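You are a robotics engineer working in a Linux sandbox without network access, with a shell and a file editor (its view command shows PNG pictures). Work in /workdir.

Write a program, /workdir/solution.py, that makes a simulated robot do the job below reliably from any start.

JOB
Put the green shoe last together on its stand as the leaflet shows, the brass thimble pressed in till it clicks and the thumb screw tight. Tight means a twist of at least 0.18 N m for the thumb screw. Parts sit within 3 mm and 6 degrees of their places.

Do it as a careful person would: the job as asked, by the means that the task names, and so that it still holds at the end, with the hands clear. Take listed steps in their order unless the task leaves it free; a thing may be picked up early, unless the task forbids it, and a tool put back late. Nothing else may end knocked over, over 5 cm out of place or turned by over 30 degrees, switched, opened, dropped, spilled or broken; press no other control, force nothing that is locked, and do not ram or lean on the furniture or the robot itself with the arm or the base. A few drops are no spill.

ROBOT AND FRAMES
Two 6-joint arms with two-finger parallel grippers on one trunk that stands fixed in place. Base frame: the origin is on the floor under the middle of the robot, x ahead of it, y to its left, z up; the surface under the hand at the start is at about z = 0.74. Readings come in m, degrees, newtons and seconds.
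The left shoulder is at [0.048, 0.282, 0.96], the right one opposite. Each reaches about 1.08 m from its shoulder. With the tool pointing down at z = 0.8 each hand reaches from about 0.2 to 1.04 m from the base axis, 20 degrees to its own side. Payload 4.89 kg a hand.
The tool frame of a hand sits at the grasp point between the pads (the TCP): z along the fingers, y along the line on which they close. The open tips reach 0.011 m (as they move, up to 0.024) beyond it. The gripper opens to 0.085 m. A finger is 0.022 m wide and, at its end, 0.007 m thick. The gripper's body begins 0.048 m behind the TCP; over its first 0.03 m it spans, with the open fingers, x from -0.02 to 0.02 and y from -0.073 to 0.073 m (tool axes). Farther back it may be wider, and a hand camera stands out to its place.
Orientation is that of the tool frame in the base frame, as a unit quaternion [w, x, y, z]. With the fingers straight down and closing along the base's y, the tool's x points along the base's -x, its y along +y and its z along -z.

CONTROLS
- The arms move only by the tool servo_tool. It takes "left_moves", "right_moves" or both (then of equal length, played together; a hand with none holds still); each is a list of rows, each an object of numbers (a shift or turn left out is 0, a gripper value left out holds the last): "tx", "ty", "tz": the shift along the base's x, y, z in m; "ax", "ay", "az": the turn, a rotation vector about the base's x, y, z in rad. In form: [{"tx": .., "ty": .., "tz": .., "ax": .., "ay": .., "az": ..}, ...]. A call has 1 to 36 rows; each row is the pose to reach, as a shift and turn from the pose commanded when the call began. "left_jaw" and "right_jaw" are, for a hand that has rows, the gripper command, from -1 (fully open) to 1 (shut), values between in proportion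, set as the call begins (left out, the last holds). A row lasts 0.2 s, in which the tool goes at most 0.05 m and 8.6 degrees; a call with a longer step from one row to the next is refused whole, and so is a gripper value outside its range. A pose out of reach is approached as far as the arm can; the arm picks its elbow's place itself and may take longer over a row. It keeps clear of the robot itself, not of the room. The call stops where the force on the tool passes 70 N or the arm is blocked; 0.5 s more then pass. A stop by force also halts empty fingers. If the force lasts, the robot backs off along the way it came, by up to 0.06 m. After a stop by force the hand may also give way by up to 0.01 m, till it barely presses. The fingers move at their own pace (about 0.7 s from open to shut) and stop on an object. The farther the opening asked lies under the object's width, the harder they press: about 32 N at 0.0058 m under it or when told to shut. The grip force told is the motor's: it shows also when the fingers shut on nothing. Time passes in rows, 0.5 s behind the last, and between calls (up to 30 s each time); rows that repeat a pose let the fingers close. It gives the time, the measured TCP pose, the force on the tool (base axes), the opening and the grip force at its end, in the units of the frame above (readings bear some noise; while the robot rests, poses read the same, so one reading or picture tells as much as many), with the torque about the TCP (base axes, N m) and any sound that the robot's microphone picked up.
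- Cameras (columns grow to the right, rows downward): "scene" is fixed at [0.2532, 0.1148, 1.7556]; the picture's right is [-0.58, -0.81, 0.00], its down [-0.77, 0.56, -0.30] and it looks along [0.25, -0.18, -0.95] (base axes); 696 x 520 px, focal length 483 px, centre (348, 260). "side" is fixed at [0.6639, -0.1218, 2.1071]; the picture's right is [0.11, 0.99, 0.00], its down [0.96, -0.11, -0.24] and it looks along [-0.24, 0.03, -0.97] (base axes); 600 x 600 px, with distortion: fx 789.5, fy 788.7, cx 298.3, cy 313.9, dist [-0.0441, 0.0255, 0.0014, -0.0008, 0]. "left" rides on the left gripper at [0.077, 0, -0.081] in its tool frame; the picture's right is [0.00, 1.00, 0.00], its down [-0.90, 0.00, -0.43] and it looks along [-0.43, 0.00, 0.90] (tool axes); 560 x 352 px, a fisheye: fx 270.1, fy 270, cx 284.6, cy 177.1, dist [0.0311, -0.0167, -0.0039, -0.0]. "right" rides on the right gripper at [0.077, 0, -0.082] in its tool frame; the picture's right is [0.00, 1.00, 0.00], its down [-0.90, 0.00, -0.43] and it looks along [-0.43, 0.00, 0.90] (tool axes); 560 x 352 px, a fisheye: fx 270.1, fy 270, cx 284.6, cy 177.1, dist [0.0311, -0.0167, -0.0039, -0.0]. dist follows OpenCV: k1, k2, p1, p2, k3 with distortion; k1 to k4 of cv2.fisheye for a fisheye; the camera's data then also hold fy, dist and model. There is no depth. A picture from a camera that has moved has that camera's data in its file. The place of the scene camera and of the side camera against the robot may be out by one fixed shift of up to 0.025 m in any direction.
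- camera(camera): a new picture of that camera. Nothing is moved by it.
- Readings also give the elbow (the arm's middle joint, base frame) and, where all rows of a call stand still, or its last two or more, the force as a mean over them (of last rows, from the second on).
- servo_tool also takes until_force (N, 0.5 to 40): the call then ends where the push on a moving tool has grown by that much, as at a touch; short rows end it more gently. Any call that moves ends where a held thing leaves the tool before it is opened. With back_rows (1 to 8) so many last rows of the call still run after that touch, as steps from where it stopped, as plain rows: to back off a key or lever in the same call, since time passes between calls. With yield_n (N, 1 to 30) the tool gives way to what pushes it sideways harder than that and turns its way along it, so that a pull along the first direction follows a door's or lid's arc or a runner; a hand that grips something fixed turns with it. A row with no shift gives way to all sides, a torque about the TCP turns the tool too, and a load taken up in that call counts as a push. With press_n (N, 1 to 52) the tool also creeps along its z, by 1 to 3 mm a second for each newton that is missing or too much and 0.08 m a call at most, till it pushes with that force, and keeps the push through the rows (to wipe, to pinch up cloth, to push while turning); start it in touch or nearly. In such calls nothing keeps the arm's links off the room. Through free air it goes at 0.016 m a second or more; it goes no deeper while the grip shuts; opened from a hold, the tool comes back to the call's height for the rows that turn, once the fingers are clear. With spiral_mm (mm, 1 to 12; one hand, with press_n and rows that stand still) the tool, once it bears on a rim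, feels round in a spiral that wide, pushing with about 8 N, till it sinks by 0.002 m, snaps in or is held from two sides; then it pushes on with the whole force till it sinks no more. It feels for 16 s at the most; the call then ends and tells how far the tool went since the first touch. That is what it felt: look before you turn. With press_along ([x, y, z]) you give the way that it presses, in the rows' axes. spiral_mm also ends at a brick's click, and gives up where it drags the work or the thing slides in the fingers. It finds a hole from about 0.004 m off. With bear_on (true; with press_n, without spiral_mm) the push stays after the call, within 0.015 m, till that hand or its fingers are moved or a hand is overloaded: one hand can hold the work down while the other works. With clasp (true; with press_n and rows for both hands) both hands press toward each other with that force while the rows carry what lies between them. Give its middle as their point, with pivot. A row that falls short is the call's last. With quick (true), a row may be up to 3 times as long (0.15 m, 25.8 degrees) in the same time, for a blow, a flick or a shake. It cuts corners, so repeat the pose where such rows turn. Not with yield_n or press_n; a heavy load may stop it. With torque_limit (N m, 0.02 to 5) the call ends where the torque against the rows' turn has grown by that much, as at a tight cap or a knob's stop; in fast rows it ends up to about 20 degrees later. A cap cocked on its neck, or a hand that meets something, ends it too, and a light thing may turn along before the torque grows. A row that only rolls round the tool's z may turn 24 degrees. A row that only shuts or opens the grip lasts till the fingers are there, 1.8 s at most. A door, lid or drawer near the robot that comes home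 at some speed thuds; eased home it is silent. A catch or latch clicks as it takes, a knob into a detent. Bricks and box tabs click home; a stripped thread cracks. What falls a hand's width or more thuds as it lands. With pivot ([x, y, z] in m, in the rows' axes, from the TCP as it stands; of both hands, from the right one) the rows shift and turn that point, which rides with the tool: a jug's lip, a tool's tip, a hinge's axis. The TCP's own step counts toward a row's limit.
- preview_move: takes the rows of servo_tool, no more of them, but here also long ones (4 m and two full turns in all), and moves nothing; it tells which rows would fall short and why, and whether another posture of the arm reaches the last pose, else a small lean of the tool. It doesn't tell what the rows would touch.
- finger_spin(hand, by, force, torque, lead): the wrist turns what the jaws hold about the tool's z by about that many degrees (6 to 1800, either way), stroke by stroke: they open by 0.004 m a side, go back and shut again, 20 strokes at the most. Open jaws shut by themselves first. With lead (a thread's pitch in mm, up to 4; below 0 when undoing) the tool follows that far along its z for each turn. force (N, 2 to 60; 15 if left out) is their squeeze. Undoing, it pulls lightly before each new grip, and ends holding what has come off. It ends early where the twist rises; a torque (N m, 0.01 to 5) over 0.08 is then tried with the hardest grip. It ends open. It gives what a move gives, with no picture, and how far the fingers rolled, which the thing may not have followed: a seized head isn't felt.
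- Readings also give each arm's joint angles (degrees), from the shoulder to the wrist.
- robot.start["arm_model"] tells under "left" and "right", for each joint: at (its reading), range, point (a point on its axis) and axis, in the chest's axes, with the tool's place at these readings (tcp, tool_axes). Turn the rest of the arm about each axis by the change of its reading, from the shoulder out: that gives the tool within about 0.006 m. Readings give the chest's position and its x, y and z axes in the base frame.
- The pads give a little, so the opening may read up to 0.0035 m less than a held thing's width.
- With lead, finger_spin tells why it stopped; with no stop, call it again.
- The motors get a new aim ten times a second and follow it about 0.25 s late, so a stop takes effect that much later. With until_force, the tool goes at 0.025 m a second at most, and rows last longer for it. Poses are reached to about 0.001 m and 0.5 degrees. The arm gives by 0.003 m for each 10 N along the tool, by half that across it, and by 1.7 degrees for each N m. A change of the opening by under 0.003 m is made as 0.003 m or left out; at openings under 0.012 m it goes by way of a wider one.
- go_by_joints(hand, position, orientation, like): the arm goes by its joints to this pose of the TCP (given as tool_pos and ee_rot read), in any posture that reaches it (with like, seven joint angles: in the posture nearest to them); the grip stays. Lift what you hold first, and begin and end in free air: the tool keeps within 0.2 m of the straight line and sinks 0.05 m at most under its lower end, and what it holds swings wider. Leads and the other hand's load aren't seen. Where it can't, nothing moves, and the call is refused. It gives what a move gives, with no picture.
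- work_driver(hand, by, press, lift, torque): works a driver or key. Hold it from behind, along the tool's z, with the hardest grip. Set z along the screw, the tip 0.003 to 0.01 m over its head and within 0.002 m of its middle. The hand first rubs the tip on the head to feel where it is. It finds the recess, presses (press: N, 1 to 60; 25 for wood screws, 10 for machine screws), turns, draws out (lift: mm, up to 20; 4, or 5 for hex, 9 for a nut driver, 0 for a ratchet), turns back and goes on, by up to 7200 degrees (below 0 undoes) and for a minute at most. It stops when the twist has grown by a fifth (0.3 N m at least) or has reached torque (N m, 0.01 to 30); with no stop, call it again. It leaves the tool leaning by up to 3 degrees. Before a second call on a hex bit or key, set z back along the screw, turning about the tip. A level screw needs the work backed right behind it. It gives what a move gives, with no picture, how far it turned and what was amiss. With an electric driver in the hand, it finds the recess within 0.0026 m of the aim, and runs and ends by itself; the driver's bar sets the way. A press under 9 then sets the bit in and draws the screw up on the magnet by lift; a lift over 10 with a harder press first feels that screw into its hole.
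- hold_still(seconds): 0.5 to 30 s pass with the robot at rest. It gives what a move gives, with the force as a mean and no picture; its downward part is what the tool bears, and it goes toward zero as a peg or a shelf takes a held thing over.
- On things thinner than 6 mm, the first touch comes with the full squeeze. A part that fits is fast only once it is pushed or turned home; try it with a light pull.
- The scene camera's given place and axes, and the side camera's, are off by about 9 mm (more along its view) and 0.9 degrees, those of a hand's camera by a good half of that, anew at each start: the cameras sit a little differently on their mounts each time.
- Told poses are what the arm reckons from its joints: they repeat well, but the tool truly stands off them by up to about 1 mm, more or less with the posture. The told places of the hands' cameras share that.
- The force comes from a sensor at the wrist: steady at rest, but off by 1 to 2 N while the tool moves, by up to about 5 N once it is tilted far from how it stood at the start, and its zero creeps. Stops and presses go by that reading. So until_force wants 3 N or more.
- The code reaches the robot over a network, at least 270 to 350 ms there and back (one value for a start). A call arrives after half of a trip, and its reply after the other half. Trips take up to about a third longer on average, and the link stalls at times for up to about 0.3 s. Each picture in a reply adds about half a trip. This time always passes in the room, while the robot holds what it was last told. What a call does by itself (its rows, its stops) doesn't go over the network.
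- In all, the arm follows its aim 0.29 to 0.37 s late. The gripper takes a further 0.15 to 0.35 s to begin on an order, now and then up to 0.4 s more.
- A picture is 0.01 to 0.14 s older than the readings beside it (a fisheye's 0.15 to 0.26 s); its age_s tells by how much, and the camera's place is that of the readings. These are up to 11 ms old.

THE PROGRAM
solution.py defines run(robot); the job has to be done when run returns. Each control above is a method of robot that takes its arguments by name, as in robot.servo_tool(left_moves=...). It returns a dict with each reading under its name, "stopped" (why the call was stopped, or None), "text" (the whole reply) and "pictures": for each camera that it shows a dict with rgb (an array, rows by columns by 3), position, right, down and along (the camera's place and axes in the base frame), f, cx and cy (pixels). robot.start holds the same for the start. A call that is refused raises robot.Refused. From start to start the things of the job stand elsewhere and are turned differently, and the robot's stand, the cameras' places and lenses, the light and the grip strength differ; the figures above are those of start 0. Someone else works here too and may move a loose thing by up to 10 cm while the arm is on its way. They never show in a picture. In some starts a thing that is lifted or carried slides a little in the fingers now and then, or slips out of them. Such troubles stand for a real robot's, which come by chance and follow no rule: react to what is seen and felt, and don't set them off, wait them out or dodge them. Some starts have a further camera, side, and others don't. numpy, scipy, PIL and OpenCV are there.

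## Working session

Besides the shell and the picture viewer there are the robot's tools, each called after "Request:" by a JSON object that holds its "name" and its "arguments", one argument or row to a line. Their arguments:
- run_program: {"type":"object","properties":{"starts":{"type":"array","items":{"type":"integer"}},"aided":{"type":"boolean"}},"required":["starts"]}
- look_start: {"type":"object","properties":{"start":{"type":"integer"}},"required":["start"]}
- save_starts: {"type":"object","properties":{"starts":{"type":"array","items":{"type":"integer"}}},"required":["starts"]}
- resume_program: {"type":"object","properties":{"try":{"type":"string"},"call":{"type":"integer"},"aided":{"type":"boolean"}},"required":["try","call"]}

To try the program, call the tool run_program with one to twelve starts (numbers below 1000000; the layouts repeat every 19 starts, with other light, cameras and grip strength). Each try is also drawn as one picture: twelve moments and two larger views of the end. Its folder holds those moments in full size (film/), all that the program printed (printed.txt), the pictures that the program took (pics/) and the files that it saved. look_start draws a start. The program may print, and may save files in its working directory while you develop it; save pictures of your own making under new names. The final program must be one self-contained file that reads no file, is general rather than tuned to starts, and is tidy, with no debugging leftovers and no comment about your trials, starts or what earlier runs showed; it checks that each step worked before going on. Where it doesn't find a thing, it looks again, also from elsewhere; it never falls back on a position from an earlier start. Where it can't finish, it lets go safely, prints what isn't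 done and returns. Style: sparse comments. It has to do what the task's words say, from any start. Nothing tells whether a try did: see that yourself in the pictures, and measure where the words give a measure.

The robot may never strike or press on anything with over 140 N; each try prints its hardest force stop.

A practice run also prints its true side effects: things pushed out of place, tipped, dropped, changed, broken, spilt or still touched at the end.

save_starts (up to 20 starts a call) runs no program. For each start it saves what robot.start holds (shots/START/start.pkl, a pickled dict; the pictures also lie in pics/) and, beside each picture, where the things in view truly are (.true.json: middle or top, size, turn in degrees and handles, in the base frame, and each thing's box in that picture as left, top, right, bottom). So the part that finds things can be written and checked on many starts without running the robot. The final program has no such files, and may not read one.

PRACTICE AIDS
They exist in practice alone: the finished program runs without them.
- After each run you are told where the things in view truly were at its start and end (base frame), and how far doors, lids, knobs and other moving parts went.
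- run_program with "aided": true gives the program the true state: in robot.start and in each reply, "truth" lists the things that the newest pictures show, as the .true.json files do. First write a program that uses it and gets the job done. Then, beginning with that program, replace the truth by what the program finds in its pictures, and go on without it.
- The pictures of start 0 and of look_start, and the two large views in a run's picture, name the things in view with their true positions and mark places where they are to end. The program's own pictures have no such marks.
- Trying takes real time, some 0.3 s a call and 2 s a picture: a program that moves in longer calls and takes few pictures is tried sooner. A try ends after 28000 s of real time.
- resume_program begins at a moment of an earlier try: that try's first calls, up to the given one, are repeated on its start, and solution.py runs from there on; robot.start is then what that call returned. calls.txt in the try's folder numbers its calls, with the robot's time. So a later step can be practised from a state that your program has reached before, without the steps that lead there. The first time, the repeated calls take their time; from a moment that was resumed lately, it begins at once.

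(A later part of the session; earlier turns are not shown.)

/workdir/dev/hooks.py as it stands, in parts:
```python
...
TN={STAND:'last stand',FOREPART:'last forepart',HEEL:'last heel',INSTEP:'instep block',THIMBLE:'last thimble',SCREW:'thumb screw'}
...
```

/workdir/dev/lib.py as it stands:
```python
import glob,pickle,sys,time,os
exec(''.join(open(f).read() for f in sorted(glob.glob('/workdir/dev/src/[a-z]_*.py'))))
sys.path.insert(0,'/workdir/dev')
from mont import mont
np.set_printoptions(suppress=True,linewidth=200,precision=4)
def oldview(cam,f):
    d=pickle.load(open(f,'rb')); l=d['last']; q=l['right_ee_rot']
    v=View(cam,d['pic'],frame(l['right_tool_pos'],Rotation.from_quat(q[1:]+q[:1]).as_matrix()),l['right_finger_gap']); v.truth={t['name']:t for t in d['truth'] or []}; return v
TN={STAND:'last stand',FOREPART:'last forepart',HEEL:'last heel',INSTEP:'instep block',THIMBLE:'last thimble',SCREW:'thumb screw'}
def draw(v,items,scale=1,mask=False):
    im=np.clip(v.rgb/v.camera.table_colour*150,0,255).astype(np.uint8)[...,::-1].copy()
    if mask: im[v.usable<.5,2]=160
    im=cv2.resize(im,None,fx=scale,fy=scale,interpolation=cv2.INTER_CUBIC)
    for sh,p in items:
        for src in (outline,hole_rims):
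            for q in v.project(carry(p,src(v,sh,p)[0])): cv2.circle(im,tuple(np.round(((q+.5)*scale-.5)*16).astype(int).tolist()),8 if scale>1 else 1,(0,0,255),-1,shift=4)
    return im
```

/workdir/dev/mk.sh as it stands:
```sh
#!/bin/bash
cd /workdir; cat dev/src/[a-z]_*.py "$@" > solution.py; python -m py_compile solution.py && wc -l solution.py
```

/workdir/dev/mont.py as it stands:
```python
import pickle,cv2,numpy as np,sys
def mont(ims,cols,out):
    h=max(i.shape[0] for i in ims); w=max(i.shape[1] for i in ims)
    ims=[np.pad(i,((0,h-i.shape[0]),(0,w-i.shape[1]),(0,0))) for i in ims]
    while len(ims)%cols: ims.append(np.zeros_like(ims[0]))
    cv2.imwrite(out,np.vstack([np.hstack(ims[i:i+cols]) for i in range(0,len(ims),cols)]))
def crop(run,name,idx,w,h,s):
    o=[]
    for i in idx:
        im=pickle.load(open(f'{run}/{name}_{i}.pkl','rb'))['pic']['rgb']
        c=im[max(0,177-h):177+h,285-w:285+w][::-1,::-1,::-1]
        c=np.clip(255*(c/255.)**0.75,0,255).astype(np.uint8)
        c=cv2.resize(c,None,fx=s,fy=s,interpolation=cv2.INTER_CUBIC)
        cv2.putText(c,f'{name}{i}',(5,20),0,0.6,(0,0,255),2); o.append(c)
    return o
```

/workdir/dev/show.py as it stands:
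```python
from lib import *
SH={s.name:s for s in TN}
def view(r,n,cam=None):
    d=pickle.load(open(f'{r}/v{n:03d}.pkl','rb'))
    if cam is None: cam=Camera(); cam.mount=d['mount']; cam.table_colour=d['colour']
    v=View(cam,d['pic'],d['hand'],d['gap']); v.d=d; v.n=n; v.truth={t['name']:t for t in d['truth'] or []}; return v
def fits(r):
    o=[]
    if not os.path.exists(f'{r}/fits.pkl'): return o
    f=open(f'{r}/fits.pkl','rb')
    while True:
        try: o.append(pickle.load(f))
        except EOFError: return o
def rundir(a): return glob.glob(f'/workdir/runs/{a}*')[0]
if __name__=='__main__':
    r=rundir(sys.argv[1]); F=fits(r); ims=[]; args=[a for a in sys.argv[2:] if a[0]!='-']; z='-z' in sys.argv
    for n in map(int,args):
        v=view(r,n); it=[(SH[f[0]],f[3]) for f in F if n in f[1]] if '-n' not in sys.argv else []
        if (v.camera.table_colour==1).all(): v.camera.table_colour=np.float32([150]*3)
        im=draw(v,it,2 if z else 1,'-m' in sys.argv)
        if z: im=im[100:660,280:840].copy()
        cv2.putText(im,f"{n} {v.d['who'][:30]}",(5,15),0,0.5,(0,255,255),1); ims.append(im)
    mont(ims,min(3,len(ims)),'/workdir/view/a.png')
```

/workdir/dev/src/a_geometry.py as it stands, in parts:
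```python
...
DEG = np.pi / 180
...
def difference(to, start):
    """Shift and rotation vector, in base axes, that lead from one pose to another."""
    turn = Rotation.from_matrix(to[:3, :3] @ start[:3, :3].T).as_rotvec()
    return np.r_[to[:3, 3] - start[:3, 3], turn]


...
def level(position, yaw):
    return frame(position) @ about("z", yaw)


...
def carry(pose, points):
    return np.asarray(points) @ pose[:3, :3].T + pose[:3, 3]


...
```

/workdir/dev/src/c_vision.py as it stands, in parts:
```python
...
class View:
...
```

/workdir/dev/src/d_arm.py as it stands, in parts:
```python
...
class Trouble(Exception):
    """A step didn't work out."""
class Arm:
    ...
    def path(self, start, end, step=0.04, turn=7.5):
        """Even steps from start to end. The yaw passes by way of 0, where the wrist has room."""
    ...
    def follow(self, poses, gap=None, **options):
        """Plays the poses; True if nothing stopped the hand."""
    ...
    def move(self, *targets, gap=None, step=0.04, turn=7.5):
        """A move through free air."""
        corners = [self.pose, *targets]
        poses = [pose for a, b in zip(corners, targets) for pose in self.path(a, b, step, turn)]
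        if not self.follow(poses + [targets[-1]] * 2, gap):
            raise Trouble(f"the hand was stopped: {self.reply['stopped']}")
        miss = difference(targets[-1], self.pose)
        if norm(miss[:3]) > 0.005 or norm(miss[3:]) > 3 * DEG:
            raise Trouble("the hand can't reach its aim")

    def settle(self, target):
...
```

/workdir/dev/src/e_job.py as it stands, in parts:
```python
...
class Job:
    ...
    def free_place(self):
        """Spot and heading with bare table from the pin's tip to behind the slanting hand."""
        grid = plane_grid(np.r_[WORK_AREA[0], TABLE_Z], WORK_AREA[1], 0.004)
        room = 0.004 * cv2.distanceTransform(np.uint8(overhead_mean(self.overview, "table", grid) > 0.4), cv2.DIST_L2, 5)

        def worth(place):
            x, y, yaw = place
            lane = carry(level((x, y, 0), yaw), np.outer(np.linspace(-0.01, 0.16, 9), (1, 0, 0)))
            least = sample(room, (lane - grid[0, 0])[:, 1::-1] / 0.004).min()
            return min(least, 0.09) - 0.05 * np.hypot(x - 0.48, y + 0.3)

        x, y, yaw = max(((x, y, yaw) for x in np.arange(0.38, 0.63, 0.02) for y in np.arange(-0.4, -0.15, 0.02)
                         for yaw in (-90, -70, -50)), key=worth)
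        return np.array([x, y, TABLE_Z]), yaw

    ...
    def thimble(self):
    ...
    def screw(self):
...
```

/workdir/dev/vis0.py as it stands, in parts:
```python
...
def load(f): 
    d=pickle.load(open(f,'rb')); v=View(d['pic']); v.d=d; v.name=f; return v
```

View /workdir/runs/009_start19/film.png

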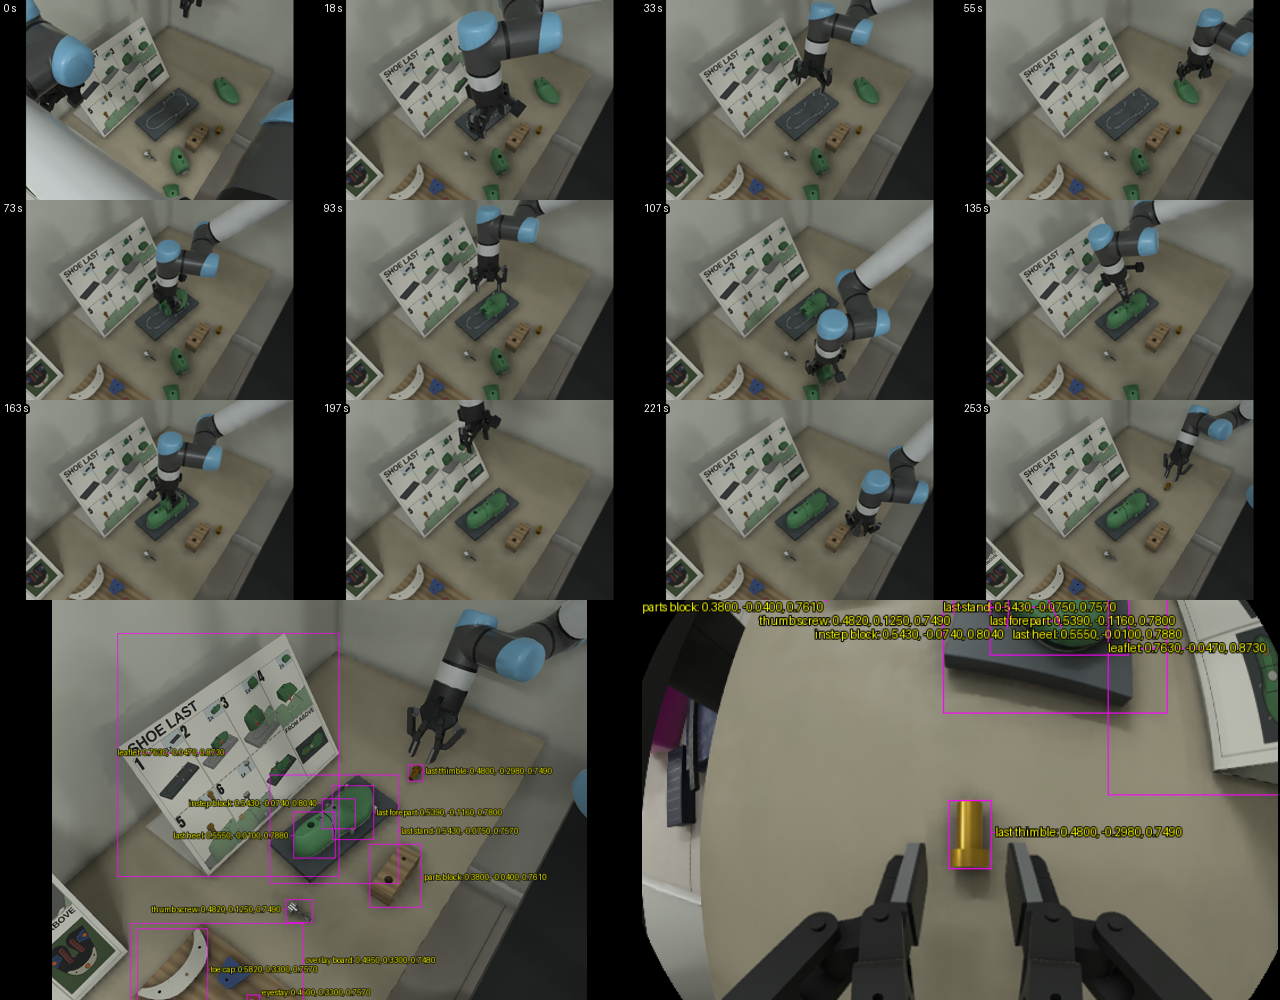

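```bash
cd /workdir; grep -n camera runs/009_start19/calls.txt | sed -n 36,39p
python - <<'E'
s=open('dev/src/e_job.py').read()
s=s.replace("np.linspace(-0.01, 0.16, 9)","np.linspace(-0.01, 0.09, 6)")
s=s.replace("return min(least, 0.09) - 0.05 * np.hypot(x - 0.48, y + 0.3)","return min(least, 0.07) - 0.05 * np.hypot(x - 0.44, y + 0.35) - 1e-4 * abs(yaw - 90)")
s=s.replace("for x in np.arange(0.38, 0.63, 0.02) for y in np.arange(-0.4, -0.15, 0.02)","for x in np.arange(0.36, self.stand[0, 3], 0.02) for y in np.arange(-0.39, 0.2, 0.02)")
s=s.replace("for yaw in (-90, -70, -50))","for yaw in (70, 90, 110))")
open('dev/src/e_job.py','w').write(s)
E
cat >> dev/hooks.py <<'E'
def restore(robot, run, n, overview):
    job=Job(robot); _J[0]=job; L=lambda k: pickle.load(open(f'/workdir/runs/{run}/v{k:03d}.pkl','rb')); d=L(n)
    job.camera.mount=d['mount']; job.camera.table_colour=d['colour']; job.stand=d['stand']; job.placed={s:d['placed'][s.name] for s in TN if s.name in d['placed']}
    job.overview=[View(job.camera,e['pic'],e['hand'],e['gap']) for e in map(L,overview)]; return job
E
cat > dev/r1.py <<'E'
def run(robot):
    job=restore(robot,'009_start19',36,range(31,37)); job.thimble(); job.screw()
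E
dev/mk.sh dev/hooks.py dev/r1.py; sed -n 100,108p runs/009_start19/calls.txt
```

```text
101:101 206.1 s camera
103:103 209.3 s camera
105:105 215.4 s camera
109:109 224.0 s camera
883 solution.py
100 205.8 s servo_tool
101 206.1 s camera
102 209.0 s servo_tool
103 209.3 s camera
104 215.2 s servo_tool
105 215.4 s camera
106 217.2 s servo_tool
107 221.0 s servo_tool
108 223.7 s servo_tool
```

Request:
{"name": "resume_program", "arguments": {
  "try": "009_start19",
  "call": 103,
  "aided": true
}}

```text
start 19: the program crashed; ended at 303 s after 53 calls; force stops 0; side effects: none; picture: runs/010_start19/film.png
truly, at the start (base frame, m): last stand middle [0.543, -0.075, 0.757], turned 170.0 degrees; last forepart middle [0.394, -0.321, 0.762], turned 54.0 degrees; last heel middle [0.381, 0.085, 0.77], turned 62.0 degrees; instep block middle [0.343, 0.189, 0.753], turned -136.0 degrees; last thimble middle [0.33, -0.127, 0.749], turned -171.0 degrees; thumb screw middle [0.482, 0.125, 0.749], turned -180.0 degrees; toe cap middle [0.582, 0.33, 0.757], turned -90.0 degrees; side panel middle [0.507, 0.286, 0.757], turned -90.0 degrees; side panel middle [0.507, 0.374, 0.757], turned 90.0 degrees; overlay board middle [0.495, 0.33, 0.748], turned -90.0 degrees; eyestay middle [0.45, 0.33, 0.757], turned 0.0 degrees; leaflet middle [0.763, -0.047, 0.873], turned -93.0 degrees; eyestay middle [0.4, 0.33, 0.757], turned 0.0 degrees; leaflet middle [0.783, 0.57, 0.873], turned -90.0 degrees
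truly, at the end (base frame, m): last stand middle [0.543, -0.075, 0.757], turned 170.0 degrees; last forepart middle [0.539, -0.116, 0.78], turned 170.0 degrees; last heel middle [0.555, -0.011, 0.788], turned 171.0 degrees; instep block middle [0.543, -0.074, 0.804], turned 169.0 degrees; last thimble middle [0.556, -0.008, 0.81], turned 89.0 degrees; thumb screw middle [0.482, 0.125, 0.749], turned -180.0 degrees; leaflet middle [0.763, -0.047, 0.873], turned -93.0 degrees; parts block middle [0.38, -0.04, 0.761], turned -90.0 degrees; side panel middle [0.507, 0.286, 0.757], turned -90.0 degrees; clamp button middle [0.33, 0.51, 0.746], turned -90.0 degrees; stitching pallet middle [0.49, 0.57, 0.752], turned -90.0 degrees; toe cap middle [0.582, 0.33, 0.757], turned -90.0 degrees; side panel middle [0.507, 0.374, 0.757], turned 90.0 degrees; overlay board middle [0.495, 0.33, 0.748], turned -90.0 degrees; eyestay middle [0.4, 0.33, 0.757], turned 0.0 degrees; eyestay middle [0.45, 0.33, 0.757], turned 0.0 degrees
set_pin<thimble {} ok=True off=[0. 0. 0. 0. 0. 0.] z=0.7659 F=[-0.2, -0.9, 0.0] gap=0.0321
  look 3 find_pin<set_pin<thimble
  locate thimble sure=0.79 at [ 439.9 -350.6  740.1] yaw 90.8 moved 1
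  look 4 set_pin<thimble
  250s set_pin<thimble {'until_force': 4} ok=True off=[ 0.2 -0.1 -0.3 -0.2  0.1 -0.1] z=0.7670 F=[-2.1, -1.5, -0.5] gap=0.034
  look 5 set_pin<thimble
  254s set_pin<thimble {} ok=True off=[0.  0.1 0.1 0.  0.  0.5] z=0.7671 F=[-2.2, -1.7, -0.2] gap=0.0209
  look 6 set_pin<thimble
  look 7 set_pin<thimble
42.5009709653054 [-60, -45, -30, -15, 0, 15, 30, 45, 60]
  look 8 set_pin<thimble
  look 9 set_pin<thimble
  276s set_pin<thimble {'until_force': 4} ok=True off=[-0.4 -0.3 -1.1 -0.  -0.1  0.1] z=0.8445 F=[-0.5, -1.4, 0.4] gap=0.0209
  look 10 set_pin<thimble
  279s set_pin<thimble {} ok=True off=[0.  0.  0.1 0.  0.  0. ] z=0.8446 F=[-0.3, -1.0, 0.8] gap=0.0344
  look 11 set_pin<thimble
  look 12 set_pin<thimble
  291s thimble {'until_force': 4} ok=False off=[-0.7 -0.2  0.5 -0.1  0.   0.2] z=0.8520 F=[-0.9, -0.8, 1.8] gap=0.0
  294s thimble {'press_n': 10, 'press_along': [0, 0, -1]} ok=True off=[ 0.4  0.3 -0.2  0.  -0.1  0. ] z=0.8518 F=[-2.5, -1.9, 10.1] gap=0.0
head top over mouth 0.00928519878831413
  296s thimble {'press_n': 20, 'press_along': [0, 0, -1]} ok=True off=[-0.3 -0.1 -1.3  0.   0.   0. ] z=0.8505 F=[-4.8, -3.4, 21.5] gap=0.0 heard: snap
head top over mouth 0.007985198788314163
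  299s thimble {'press_n': 30, 'press_along': [0, 0, -1]} ok=True off=[ 0.2  0.2  0.   0.  -0.1  0. ] z=0.8505 F=[-6.4, -4.8, 30.2] gap=0.0
head top over mouth 0.007985198788314163
  301s thimble {'press_n': 40, 'press_along': [0, 0, -1]} ok=True off=[ 0.1  0.  -0.1  0.1 -0.1  0. ] z=0.8504 F=[-6.6, -4.6, 40.6] gap=0.0
head top over mouth 0.007885198788314174
Traceback (most recent call last):
  File "solution.py", line 883, in run
    job=restore(robot,'009_start19',36,range(31,37)); job.thimble(); job.screw()
                                                      ~~~~~~~~~~~^^
  File "solution.py", line 801, in thimble
    self.arm.move(tool(mouth + 0.08 * UP))
    ~~~~~~~~~~~~~^^^^^^^^^^^^^^^^^^^^^^^^^
  File "solution.py", line 555, in move
    raise Trouble("the hand can't reach its aim")
<run_path>.Trouble: the hand can't reach its aim
```

```bash
cd /workdir; python - <<'E'
s=open('dev/src/d_arm.py').read()
s=s.replace('''        corners = [self.pose, *targets]
        poses = [pose for a, b in zip(corners, targets) for pose in self.path(a, b, step, turn)]
        if not self.follow(poses + [targets[-1]] * 2, gap):
            raise Trouble(f"the hand was stopped: {self.reply['stopped']}")
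        miss = difference(targets[-1], self.pose)
        if norm(miss[:3]) > 0.005 or norm(miss[3:]) > 3 * DEG:
            raise Trouble("the hand can't reach its aim")
''','''        for aims in (targets, targets[-1:]):
            poses = [pose for a, b in zip([self.pose, *aims], aims) for pose in self.path(a, b, step, turn)]
            if not self.follow(poses + [aims[-1]] * 2, gap):
                raise Trouble(f"the hand was stopped: {self.reply['stopped']}")
            miss = difference(aims[-1], self.pose)
            if norm(miss[:3]) < 0.003 and norm(miss[3:]) < 2 * DEG:
                return
        raise Trouble("the hand can't reach its aim")
''')
open('dev/src/d_arm.py','w').write(s)
E
dev/mk.sh dev/hooks.py dev/r1.py; cd dev; python show.py 010 4 5 6 7 8 9 10 11 12 -z
```

```text
884 solution.py
```

View /workdir/view/a.png

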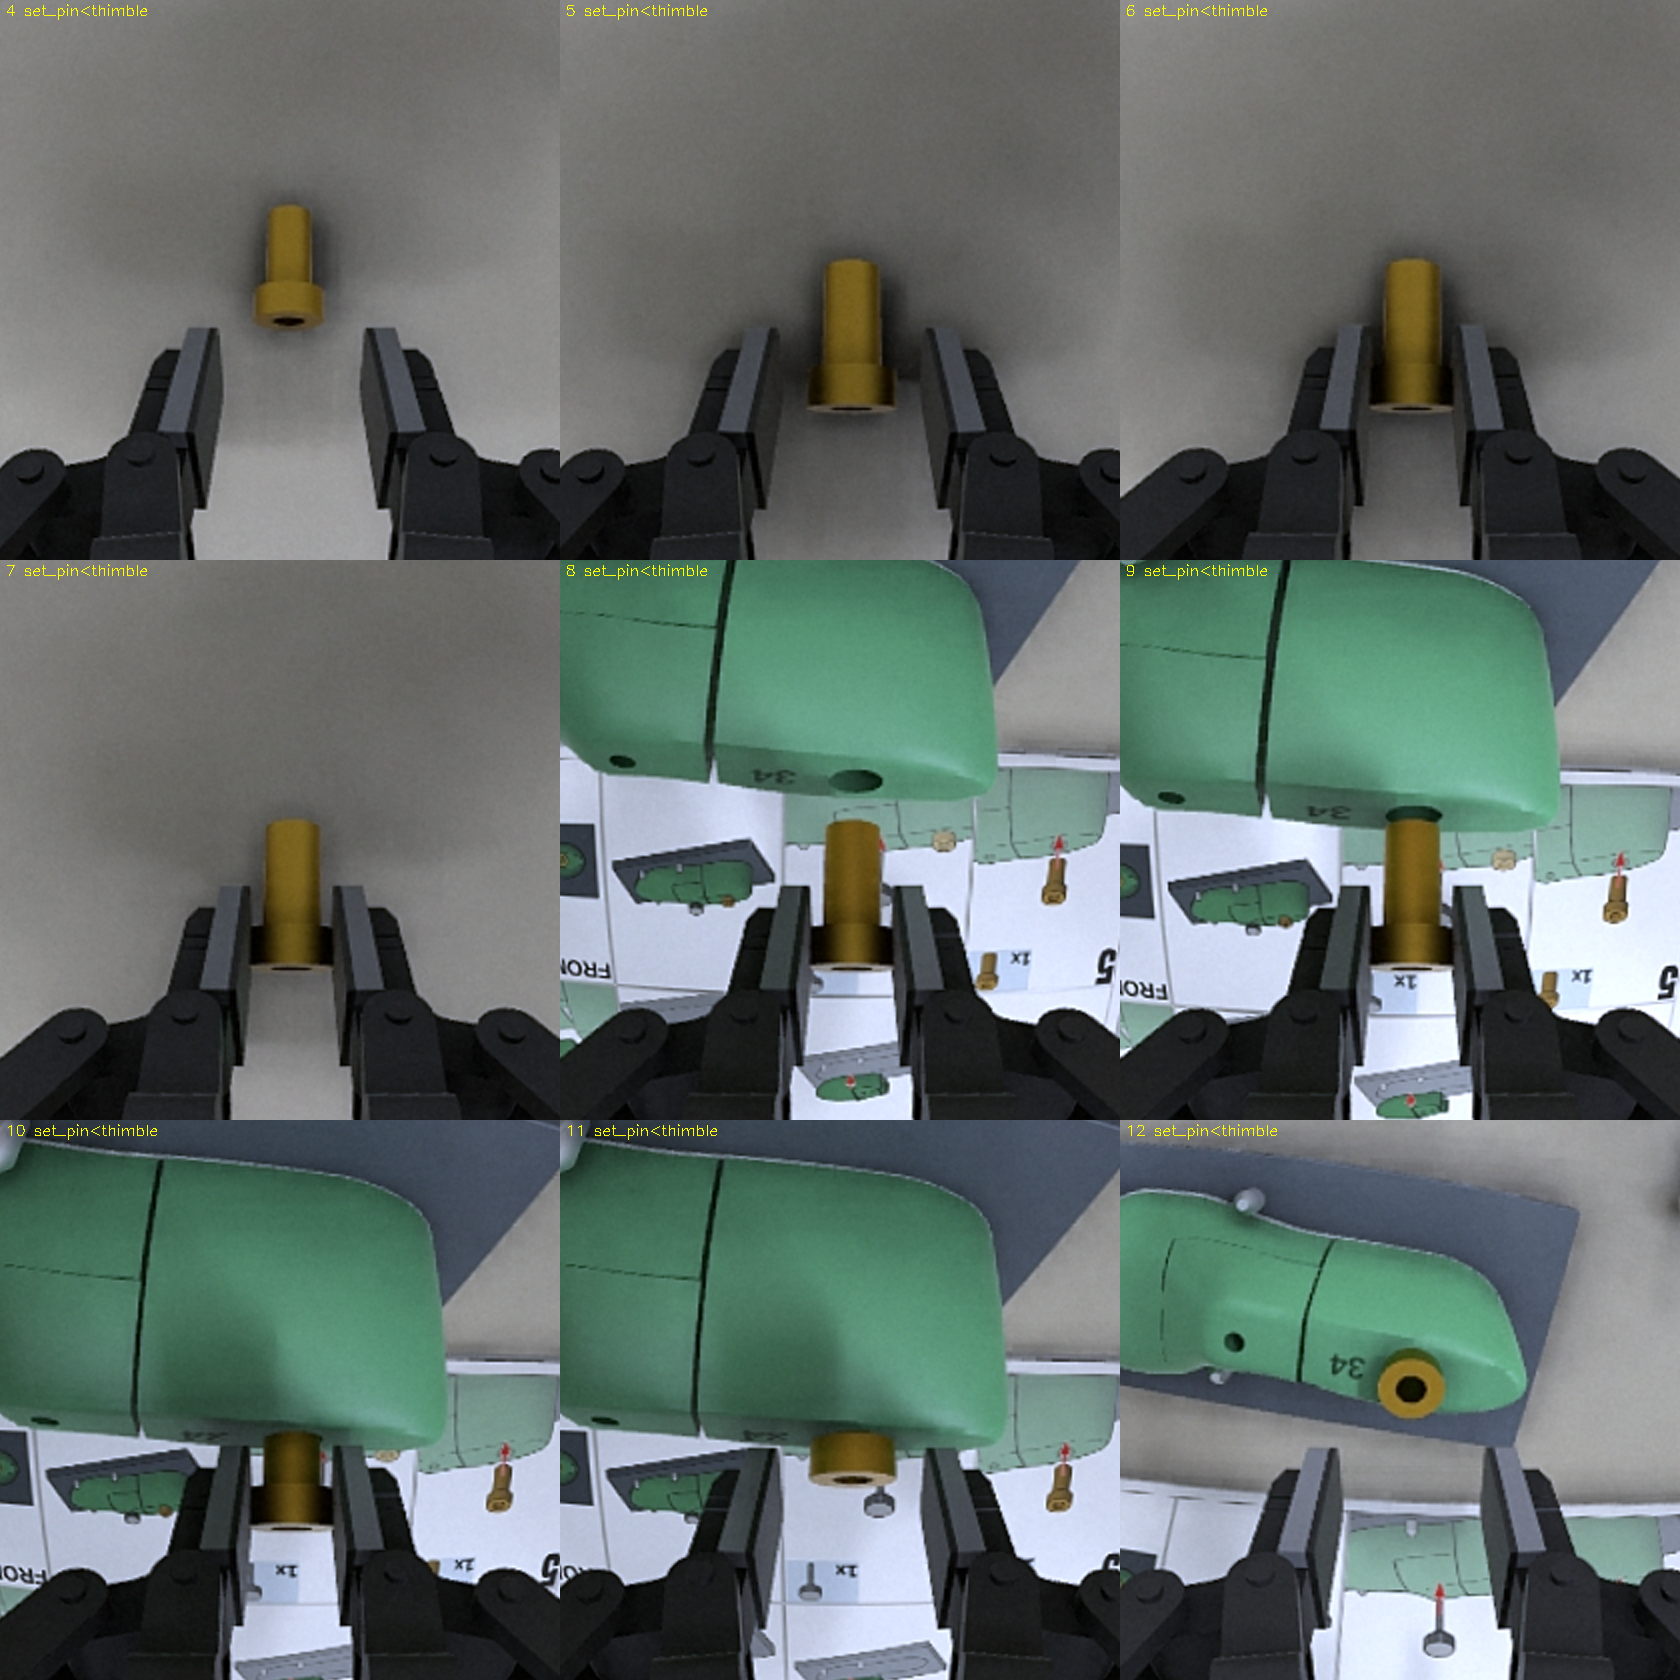

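Request:
{"name": "resume_program", "arguments": {
  "try": "009_start19",
  "call": 103,
  "aided": true
}}

```text
start 19: the program ran to its end; ended at 575 s after 116 calls; force stops 0; side effects: none; picture: runs/011_start19/film.png
truly, at the start (base frame, m): last stand middle [0.543, -0.075, 0.757], turned 170.0 degrees; last forepart middle [0.394, -0.321, 0.762], turned 54.0 degrees; last heel middle [0.381, 0.085, 0.77], turned 62.0 degrees; instep block middle [0.343, 0.189, 0.753], turned -136.0 degrees; last thimble middle [0.33, -0.127, 0.749], turned -171.0 degrees; thumb screw middle [0.482, 0.125, 0.749], turned -180.0 degrees; toe cap middle [0.582, 0.33, 0.757], turned -90.0 degrees; side panel middle [0.507, 0.286, 0.757], turned -90.0 degrees; side panel middle [0.507, 0.374, 0.757], turned 90.0 degrees; overlay board middle [0.495, 0.33, 0.748], turned -90.0 degrees; eyestay middle [0.45, 0.33, 0.757], turned 0.0 degrees; leaflet middle [0.763, -0.047, 0.873], turned -93.0 degrees; eyestay middle [0.4, 0.33, 0.757], turned 0.0 degrees; leaflet middle [0.783, 0.57, 0.873], turned -90.0 degrees
truly, at the end (base frame, m): last stand middle [0.543, -0.075, 0.757], turned 170.0 degrees; last forepart middle [0.539, -0.117, 0.78], turned 169.0 degrees; last heel middle [0.557, -0.014, 0.788], turned 168.0 degrees; instep block middle [0.543, -0.075, 0.804], turned 169.0 degrees; last thimble middle [0.558, -0.011, 0.81], turned 86.0 degrees; thumb screw middle [0.543, -0.069, 0.809], turned 154.0 degrees; leaflet middle [0.763, -0.047, 0.873], turned -93.0 degrees; parts block middle [0.38, -0.04, 0.761], turned -90.0 degrees; clamp button middle [0.33, 0.51, 0.746], turned -90.0 degrees; stitching pallet middle [0.49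, 0.57, 0.752], turned -90.0 degrees; side panel middle [0.507, 0.374, 0.757], turned 90.0 degrees; eyestay middle [0.4, 0.33, 0.757], turned 0.0 degrees; eyestay middle [0.45, 0.33, 0.757], turned 0.0 degrees; side panel middle [0.507, 0.286, 0.757], turned -90.0 degrees; overlay board middle [0.495, 0.33, 0.748], turned -90.0 degrees; toe cap middle [0.582, 0.33, 0.757], turned -90.0 degrees
 set_pin<screw
  look 21 set_pin<screw
35.6041703407296 [-60, -45, -30, -15, 0, 15, 30, 45, 60]
  look 22 set_pin<screw
  look 23 set_pin<screw
  380s set_pin<screw {'until_force': 4} ok=True off=[-0.3 -0.3  0.2  0.3 -0.   0.1] z=0.8479 F=[-1.5, -1.6, 1.2] gap=0.0252
  look 24 set_pin<screw
  383s set_pin<screw {} ok=True off=[ 0.   0.1 -0.8  0.   0.   0. ] z=0.8471 F=[-0.6, -1.2, 0.5] gap=0.04
  look 25 set_pin<screw
  look 26 set_pin<screw
  393s screw {'until_force': 4} ok=False off=[ 0.1 -0.1  3.9  0.1 -0.2  0.1] z=0.8634 F=[-0.4, -0.9, 0.4] gap=0.0
head top over mouth 0.020885198788314074
  399s screw {'until_force': 4} ok=True off=[ 0.   0.   0.  -0.2  0.2  0.1] z=0.8521 F=[-0.5, -1.3, 0.8] gap=0.04
[543.7 -68.  851.2] -130.30355640518465 ['clock: 463.6', 'right_tool_pos: [0.5437, -0.068, 0.8512]', 'right_ee_rot: [0.009, 0.907, 0.42, 0.002]', 'right_ft_force: [-0.3, -0.9, 0.2]', 'right_mean force: [-0.37, -0.81, 0.31]', 'right_moment: [0.12, -0.05, 0.02]', 'right_finger_gap: 0.0379', 'right_gripper_force: 0.0', 'right_joint angles: [23.5, 25.4, 0.0, 104.5, 130.1, 91.0, 153.8]', 'fingers rolled: 1030.0', 'strokes: 7']
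  look 27 screw
[542.8 -67.8 852.6] -130.2006650743166 ['clock: 529.0', 'right_tool_pos: [0.5428, -0.0678, 0.8526]', 'right_ee_rot: [0.007, 0.907, 0.421, 0.002]', 'right_ft_force: [0.5, -1.1, 0.4]', 'right_mean force: [0.18, -1.13, 0.24]', 'right_moment: [0.14, 0.07, 0.01]', 'right_finger_gap: 0.0379', 'right_gripper_force: 0.1', 'right_joint angles: [23.5, 25.1, 0.0, 104.6, 130.0, 90.9, 153.7]', 'fingers rolled: 900.0', 'strokes: 6']
  look 28 screw
[544.5 -69.  853.3] 19.21610386239547 ['clock: 565.6', 'right_tool_pos: [0.5445, -0.069, 0.8533]', 'right_ee_rot: [0.008, -0.167, 0.986, -0.015]', 'right_ft_force: [0.1, -0.7, 0.2]', 'right_mean force: [-0.66, -0.79, 0.17]', 'right_moment: [0.08, 0.01, 0.02]', 'right_finger_gap: 0.0379', 'right_gripper_force: 0.1', 'right_joint angles: [23.7, 25.2, 0.0, 104.4, 130.1, 91.8, 4.5]', 'fingers rolled: 254.0', 'strokes: 4', 'stopped: the twist at the wrist rose to the torque asked for']
  look 29 screw
  look 30 inspect<screw
  look 31 inspect<screw
  fit forepart inspect<screw share=0.73 change=[-0.   0.8  0.   0.  -0.  -0.1] on stand=[-0.7  2.1  0.4 -0.3 -0.2 -0.8]
  fit heel inspect<screw share=0.84 change=[-3.6  2.7  0.8 -0.  -0.1 -2.9] on stand=[-3.6  2.2  2.5 -0.2 -0.1 -1.9]
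  fit instep block inspect<screw share=0.00 change=[ 0. -0. -0.  0. -0.  0.] on stand=[-1.1  1.1  0.8 -0.   0.1 -0.5]
```

```bash
cd /workdir/dev; grep -E "screw" ../runs/011_start19/printed.txt | grep -v "^  look" | head -12 | cut -c1-200; python show.py 011 19 20 22 24 25 26 27 29 31 -z
```

```text
  search thumb screw [(0.55, [490.0, 124.0]), (0.42, [673.0, -8.0]), (0.35, [586.0, -148.0]), (0.29, [676.0, 64.0])]
  locate thumb screw sure=0.45 at [489.9 125.6 740. ] yaw 0.2 moved 2
  318s lay_out<set_pin<screw {'until_force': 5} ok=True off=[-0.4  0.4  0.  -0.1  0.2  0.1] z=0.7653 F=[-0.7, -0.8, 0.9] gap=0.0384
  321s lay_out<set_pin<screw {} ok=True off=[0.  0.1 0.1 0.  0.  0. ] z=0.7654 F=[-0.5, -0.6, 1.2] gap=0.0256
  330s lay_out<set_pin<screw {'until_force': 3} ok=False off=[0.3 0.  1.2 0.1 0.2 0.3] z=0.7656 F=[-0.3, -0.7, 1.0] gap=0.0256
  333s lay_out<set_pin<screw {} ok=True off=[0. 0. 0. 0. 0. 0.] z=0.7656 F=[-0.7, -0.9, 0.8] gap=0.0379
  locate thumb screw sure=0.67 at [ 442.6 -349.8  740. ] yaw 86.8 moved 3
  355s set_pin<screw {'until_force': 4} ok=True off=[ 0.5 -0.2  0.1  0.2 -0.2 -0.3] z=0.7689 F=[-2.0, -1.1, -0.3] gap=0.04
  358s set_pin<screw {} ok=True off=[0.  0.  0.1 0.  0.  0. ] z=0.7690 F=[-1.9, -1.1, -0.1] gap=0.0252
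  380s set_pin<screw {'until_force': 4} ok=True off=[-0.3 -0.3  0.2  0.3 -0.   0.1] z=0.8479 F=[-1.5, -1.6, 1.2] gap=0.0252
  383s set_pin<screw {} ok=True off=[ 0.   0.1 -0.8  0.   0.   0. ] z=0.8471 F=[-0.6, -1.2, 0.5] gap=0.04
  393s screw {'until_force': 4} ok=False off=[ 0.1 -0.1  3.9  0.1 -0.2  0.1] z=0.8634 F=[-0.4, -0.9, 0.4] gap=0.0
```

View /workdir/view/a.png

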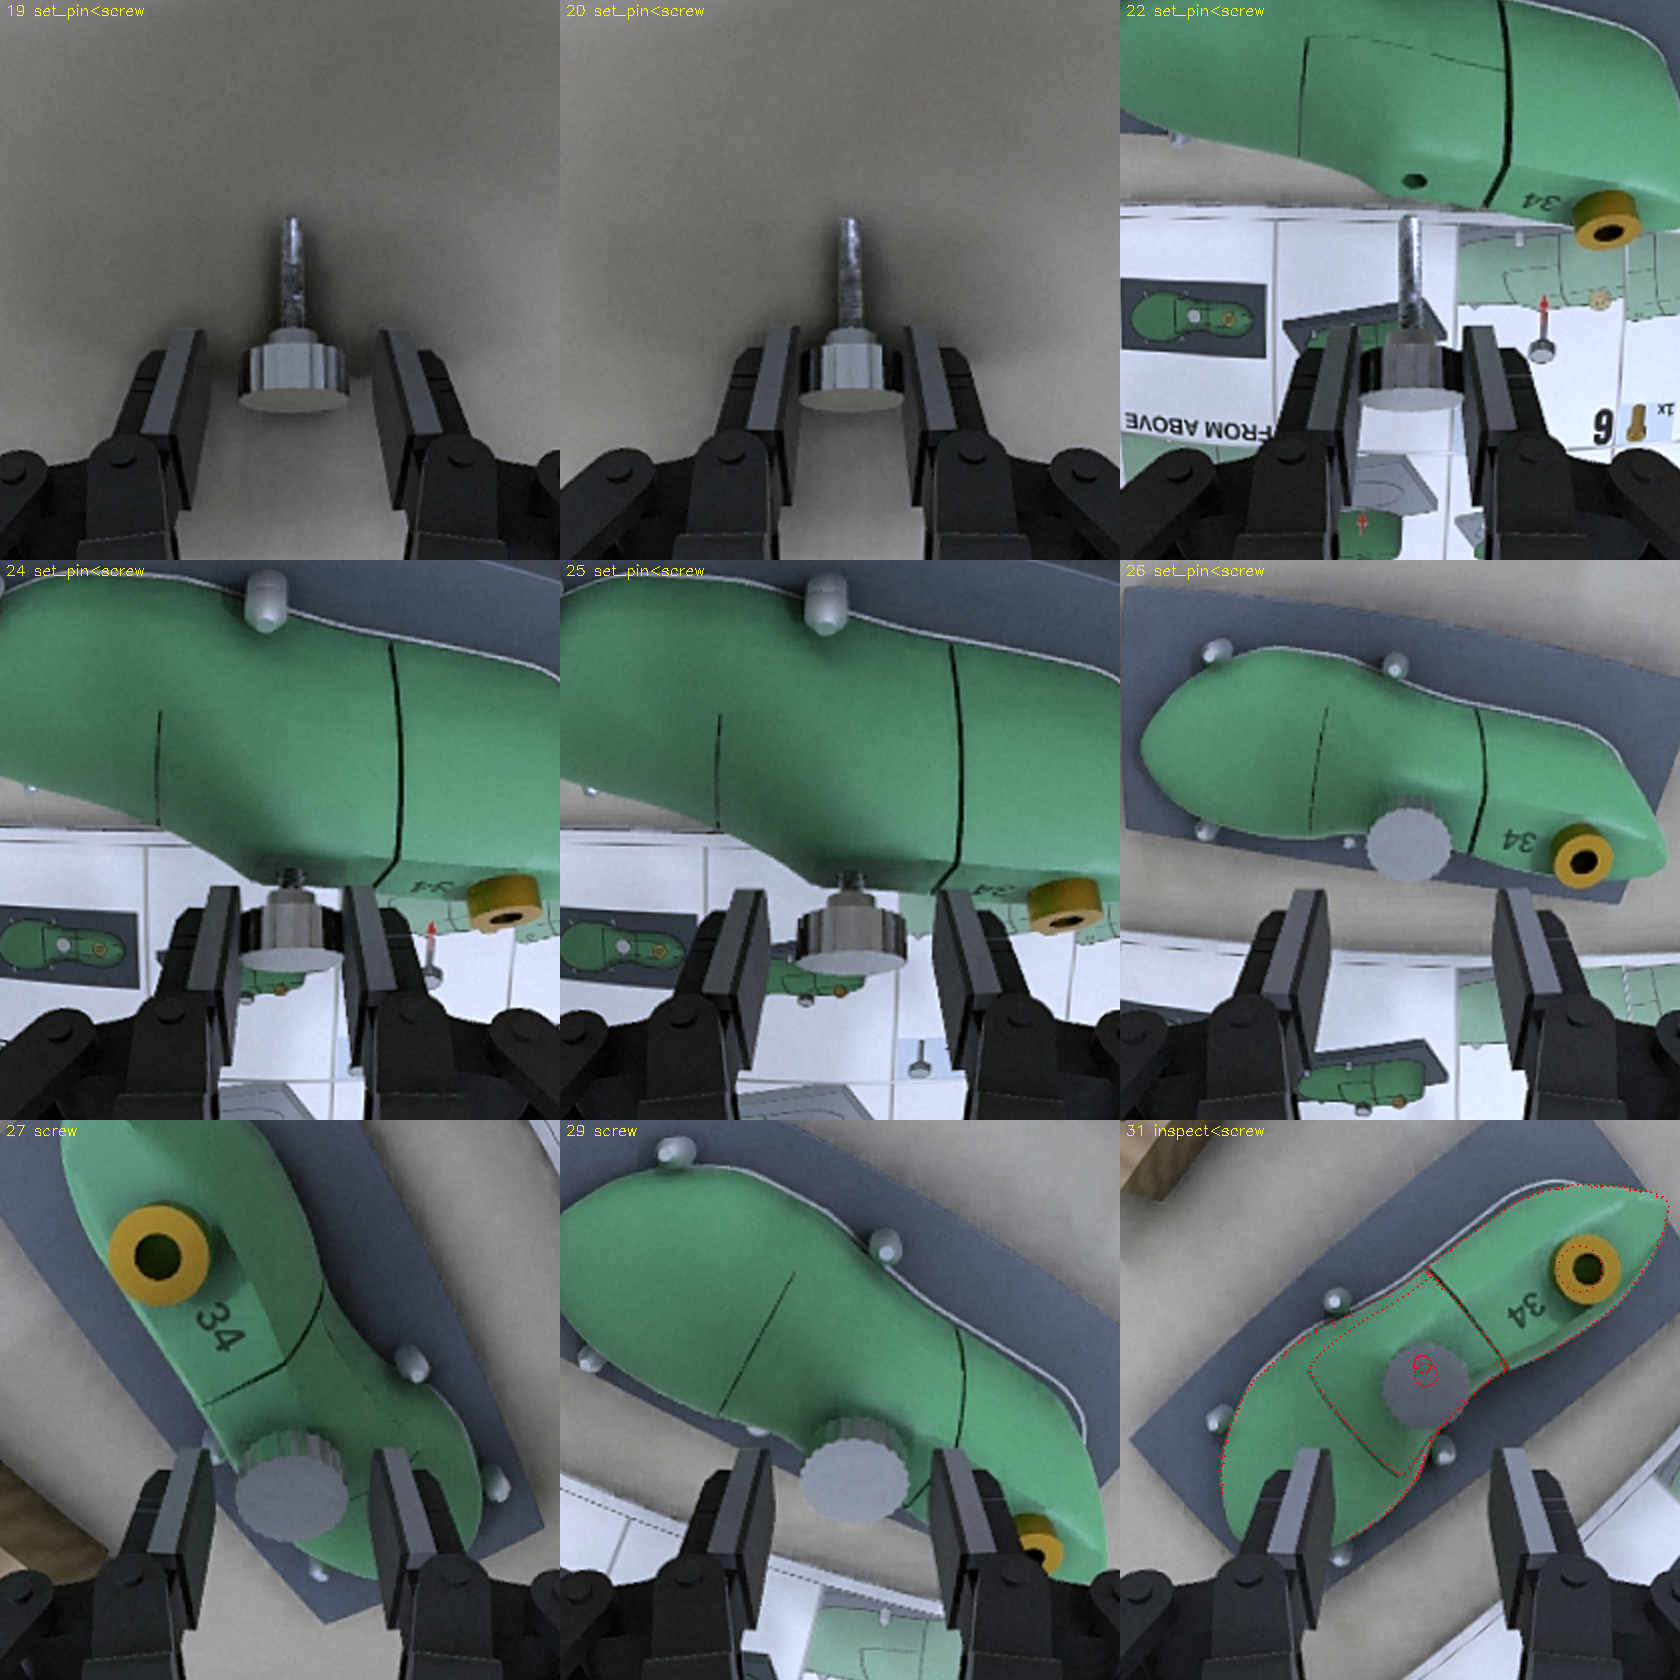

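```bash
cd /workdir/dev; python - <<'E'
import json,glob,numpy as np
from lib import *
def rect(t):
    return carry(level((*t['centre'][:2],0),t['yaw']),[(a*t['size'][0]/2,b*t['size'][1]/2,0) for a,b in((1,1),(-1,1),(-1,-1),(1,-1))])[:,:2].astype(np.float32)
for s in range(19):
    T={}
    for f in glob.glob(f'../shots/{s}/**/*.true.json',recursive=True):
        d=json.load(open(f))
        for t in (d if isinstance(d,list) else d['things']):
            if t['name']=='leaflet' and t['centre'][1]>0.3: continue
            T[t['name']]=t
    o=[]
    for n in ('last forepart','last heel','instep block','last thimble','thumb screw'):
        if n not in T: o.append('?'); continue
        t=T[n]; c=t['centre']; best=[]
        for m,u in T.items():
            if m==n or m in('side panel','eyestay','toe cap'): continue
            pts=[c[:2]] if n in('last thimble','thumb screw') else [rect(t)[i]*(1-f)+rect(t)[(i+1)%4]*f for i in range(4) for f in np.arange(0,1,.1)]
            if m in('last thimble','thumb screw'): d=min(norm(np.array(p)-u['centre'][:2]) for p in pts)-0.02
            else: d=min(-cv2.pointPolygonTest(rect(u),(float(p[0]),float(p[1])),True) for p in pts)
            best.append((d,m))
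        d,m=min(best); o.append(f"({c[0]:.2f},{c[1]:.2f}){d*1e3:.0f}{m.split()[-1][:4]}")
    st=T['last stand']; print(s,st['centre'][:2],*o)
E
python show.py 009 14 19 26 13 27 37 -m
```

```text
0 [0.543, -0.076] (0.39,-0.32)101stan (0.38,0.09)21bloc (0.34,0.19)21heel (0.33,-0.13)43bloc (0.48,0.12)59heel
1 [0.475, -0.09] (0.39,-0.36)74stan (0.29,0.11)36thim (0.50,0.12)34boar (0.38,0.07)44stan (0.26,-0.06)48bloc
2 [0.469, -0.046] (0.40,-0.28)43scre (0.31,0.10)36bloc (0.49,0.15)31stan (0.24,-0.02)69bloc (0.29,-0.18)63fore
3 [0.565, -0.12] (0.63,-0.39)40leaf (0.44,-0.01)19stan (0.67,0.09)21boar (0.47,-0.08)23bloc (0.68,0.01)44bloc
4 [0.501, -0.04] (0.47,-0.36)141stan (0.38,0.10)33stan (0.60,0.18)32boar (0.63,0.02)58leaf (0.29,0.12)60heel
5 [0.563, -0.067] (0.51,-0.31)36stan (0.37,0.13)38thim (0.37,-0.14)18bloc (0.48,0.11)58heel (0.32,0.01)38bloc
6 [0.542, -0.031] (0.42,-0.30)40scre (0.39,0.17)38boar (0.69,0.19)53boar (0.39,-0.17)13scre (0.39,-0.20)13thim
7 [0.505, -0.006] (0.47,-0.30)81stan (0.30,0.17)34boar (0.52,0.19)19boar (0.33,0.02)100heel (0.27,-0.20)167fore
8 [0.542, -0.053] (0.46,-0.37)73thim (0.41,0.10)40bloc (0.54,0.17)37boar (0.51,-0.24)60stan (0.44,-0.02)34bloc
9 [0.566, -0.155] (0.44,-0.43)81stan (0.37,0.07)29boar (0.53,0.07)42boar (0.41,-0.05)38bloc (0.30,-0.03)63heel
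10 [0.483, -0.05] (0.34,-0.29)97stan (0.35,0.14)55bloc (0.48,0.18)47boar (0.38,0.25)4boar (0.25,0.06)72bloc
11 [0.475, -0.09] (0.45,-0.35)54stan (0.34,0.09)22thim (0.49,0.10)25stan (0.30,0.01)42heel (0.28,-0.18)136stan
12 [0.502, -0.113] (0.38,-0.43)84scre (0.35,0.01)26stan (0.50,0.09)26boar (0.41,0.11)36boar (0.53,-0.32)82stan
13 [0.552, -0.09] (0.40,-0.37)97stan (0.35,0.11)47bloc (0.50,0.11)41stan (0.42,-0.14)54bloc (0.43,0.02)28bloc
14 [0.527, -0.061] (0.46,-0.32)55stan (0.37,0.12)64bloc (0.52,0.13)19stan (0.32,-0.19)103bloc (0.64,0.15)75leaf
15 [0.531, -0.056] (0.43,-0.30)45stan (0.42,0.16)22bloc (0.52,0.17)22heel (0.40,-0.15)57bloc (0.35,0.09)51heel
16 [0.45, -0.103] (0.47,-0.47)136leaf (0.31,-0.01)24stan (0.58,0.01)21leaf (0.41,0.06)31boar (0.56,-0.15)43stan
17 [0.525, -0.09] (0.45,-0.34)51stan (0.36,0.04)43bloc (0.56,0.10)27stan (0.30,-0.18)64bloc (0.64,-0.01)48leaf
18 [0.562, -0.129] (0.38,-0.34)74bloc (0.37,0.03)39bloc (0.48,0.06)14thim (0.50,0.13)11boar (0.56,-0.49)164fore
```

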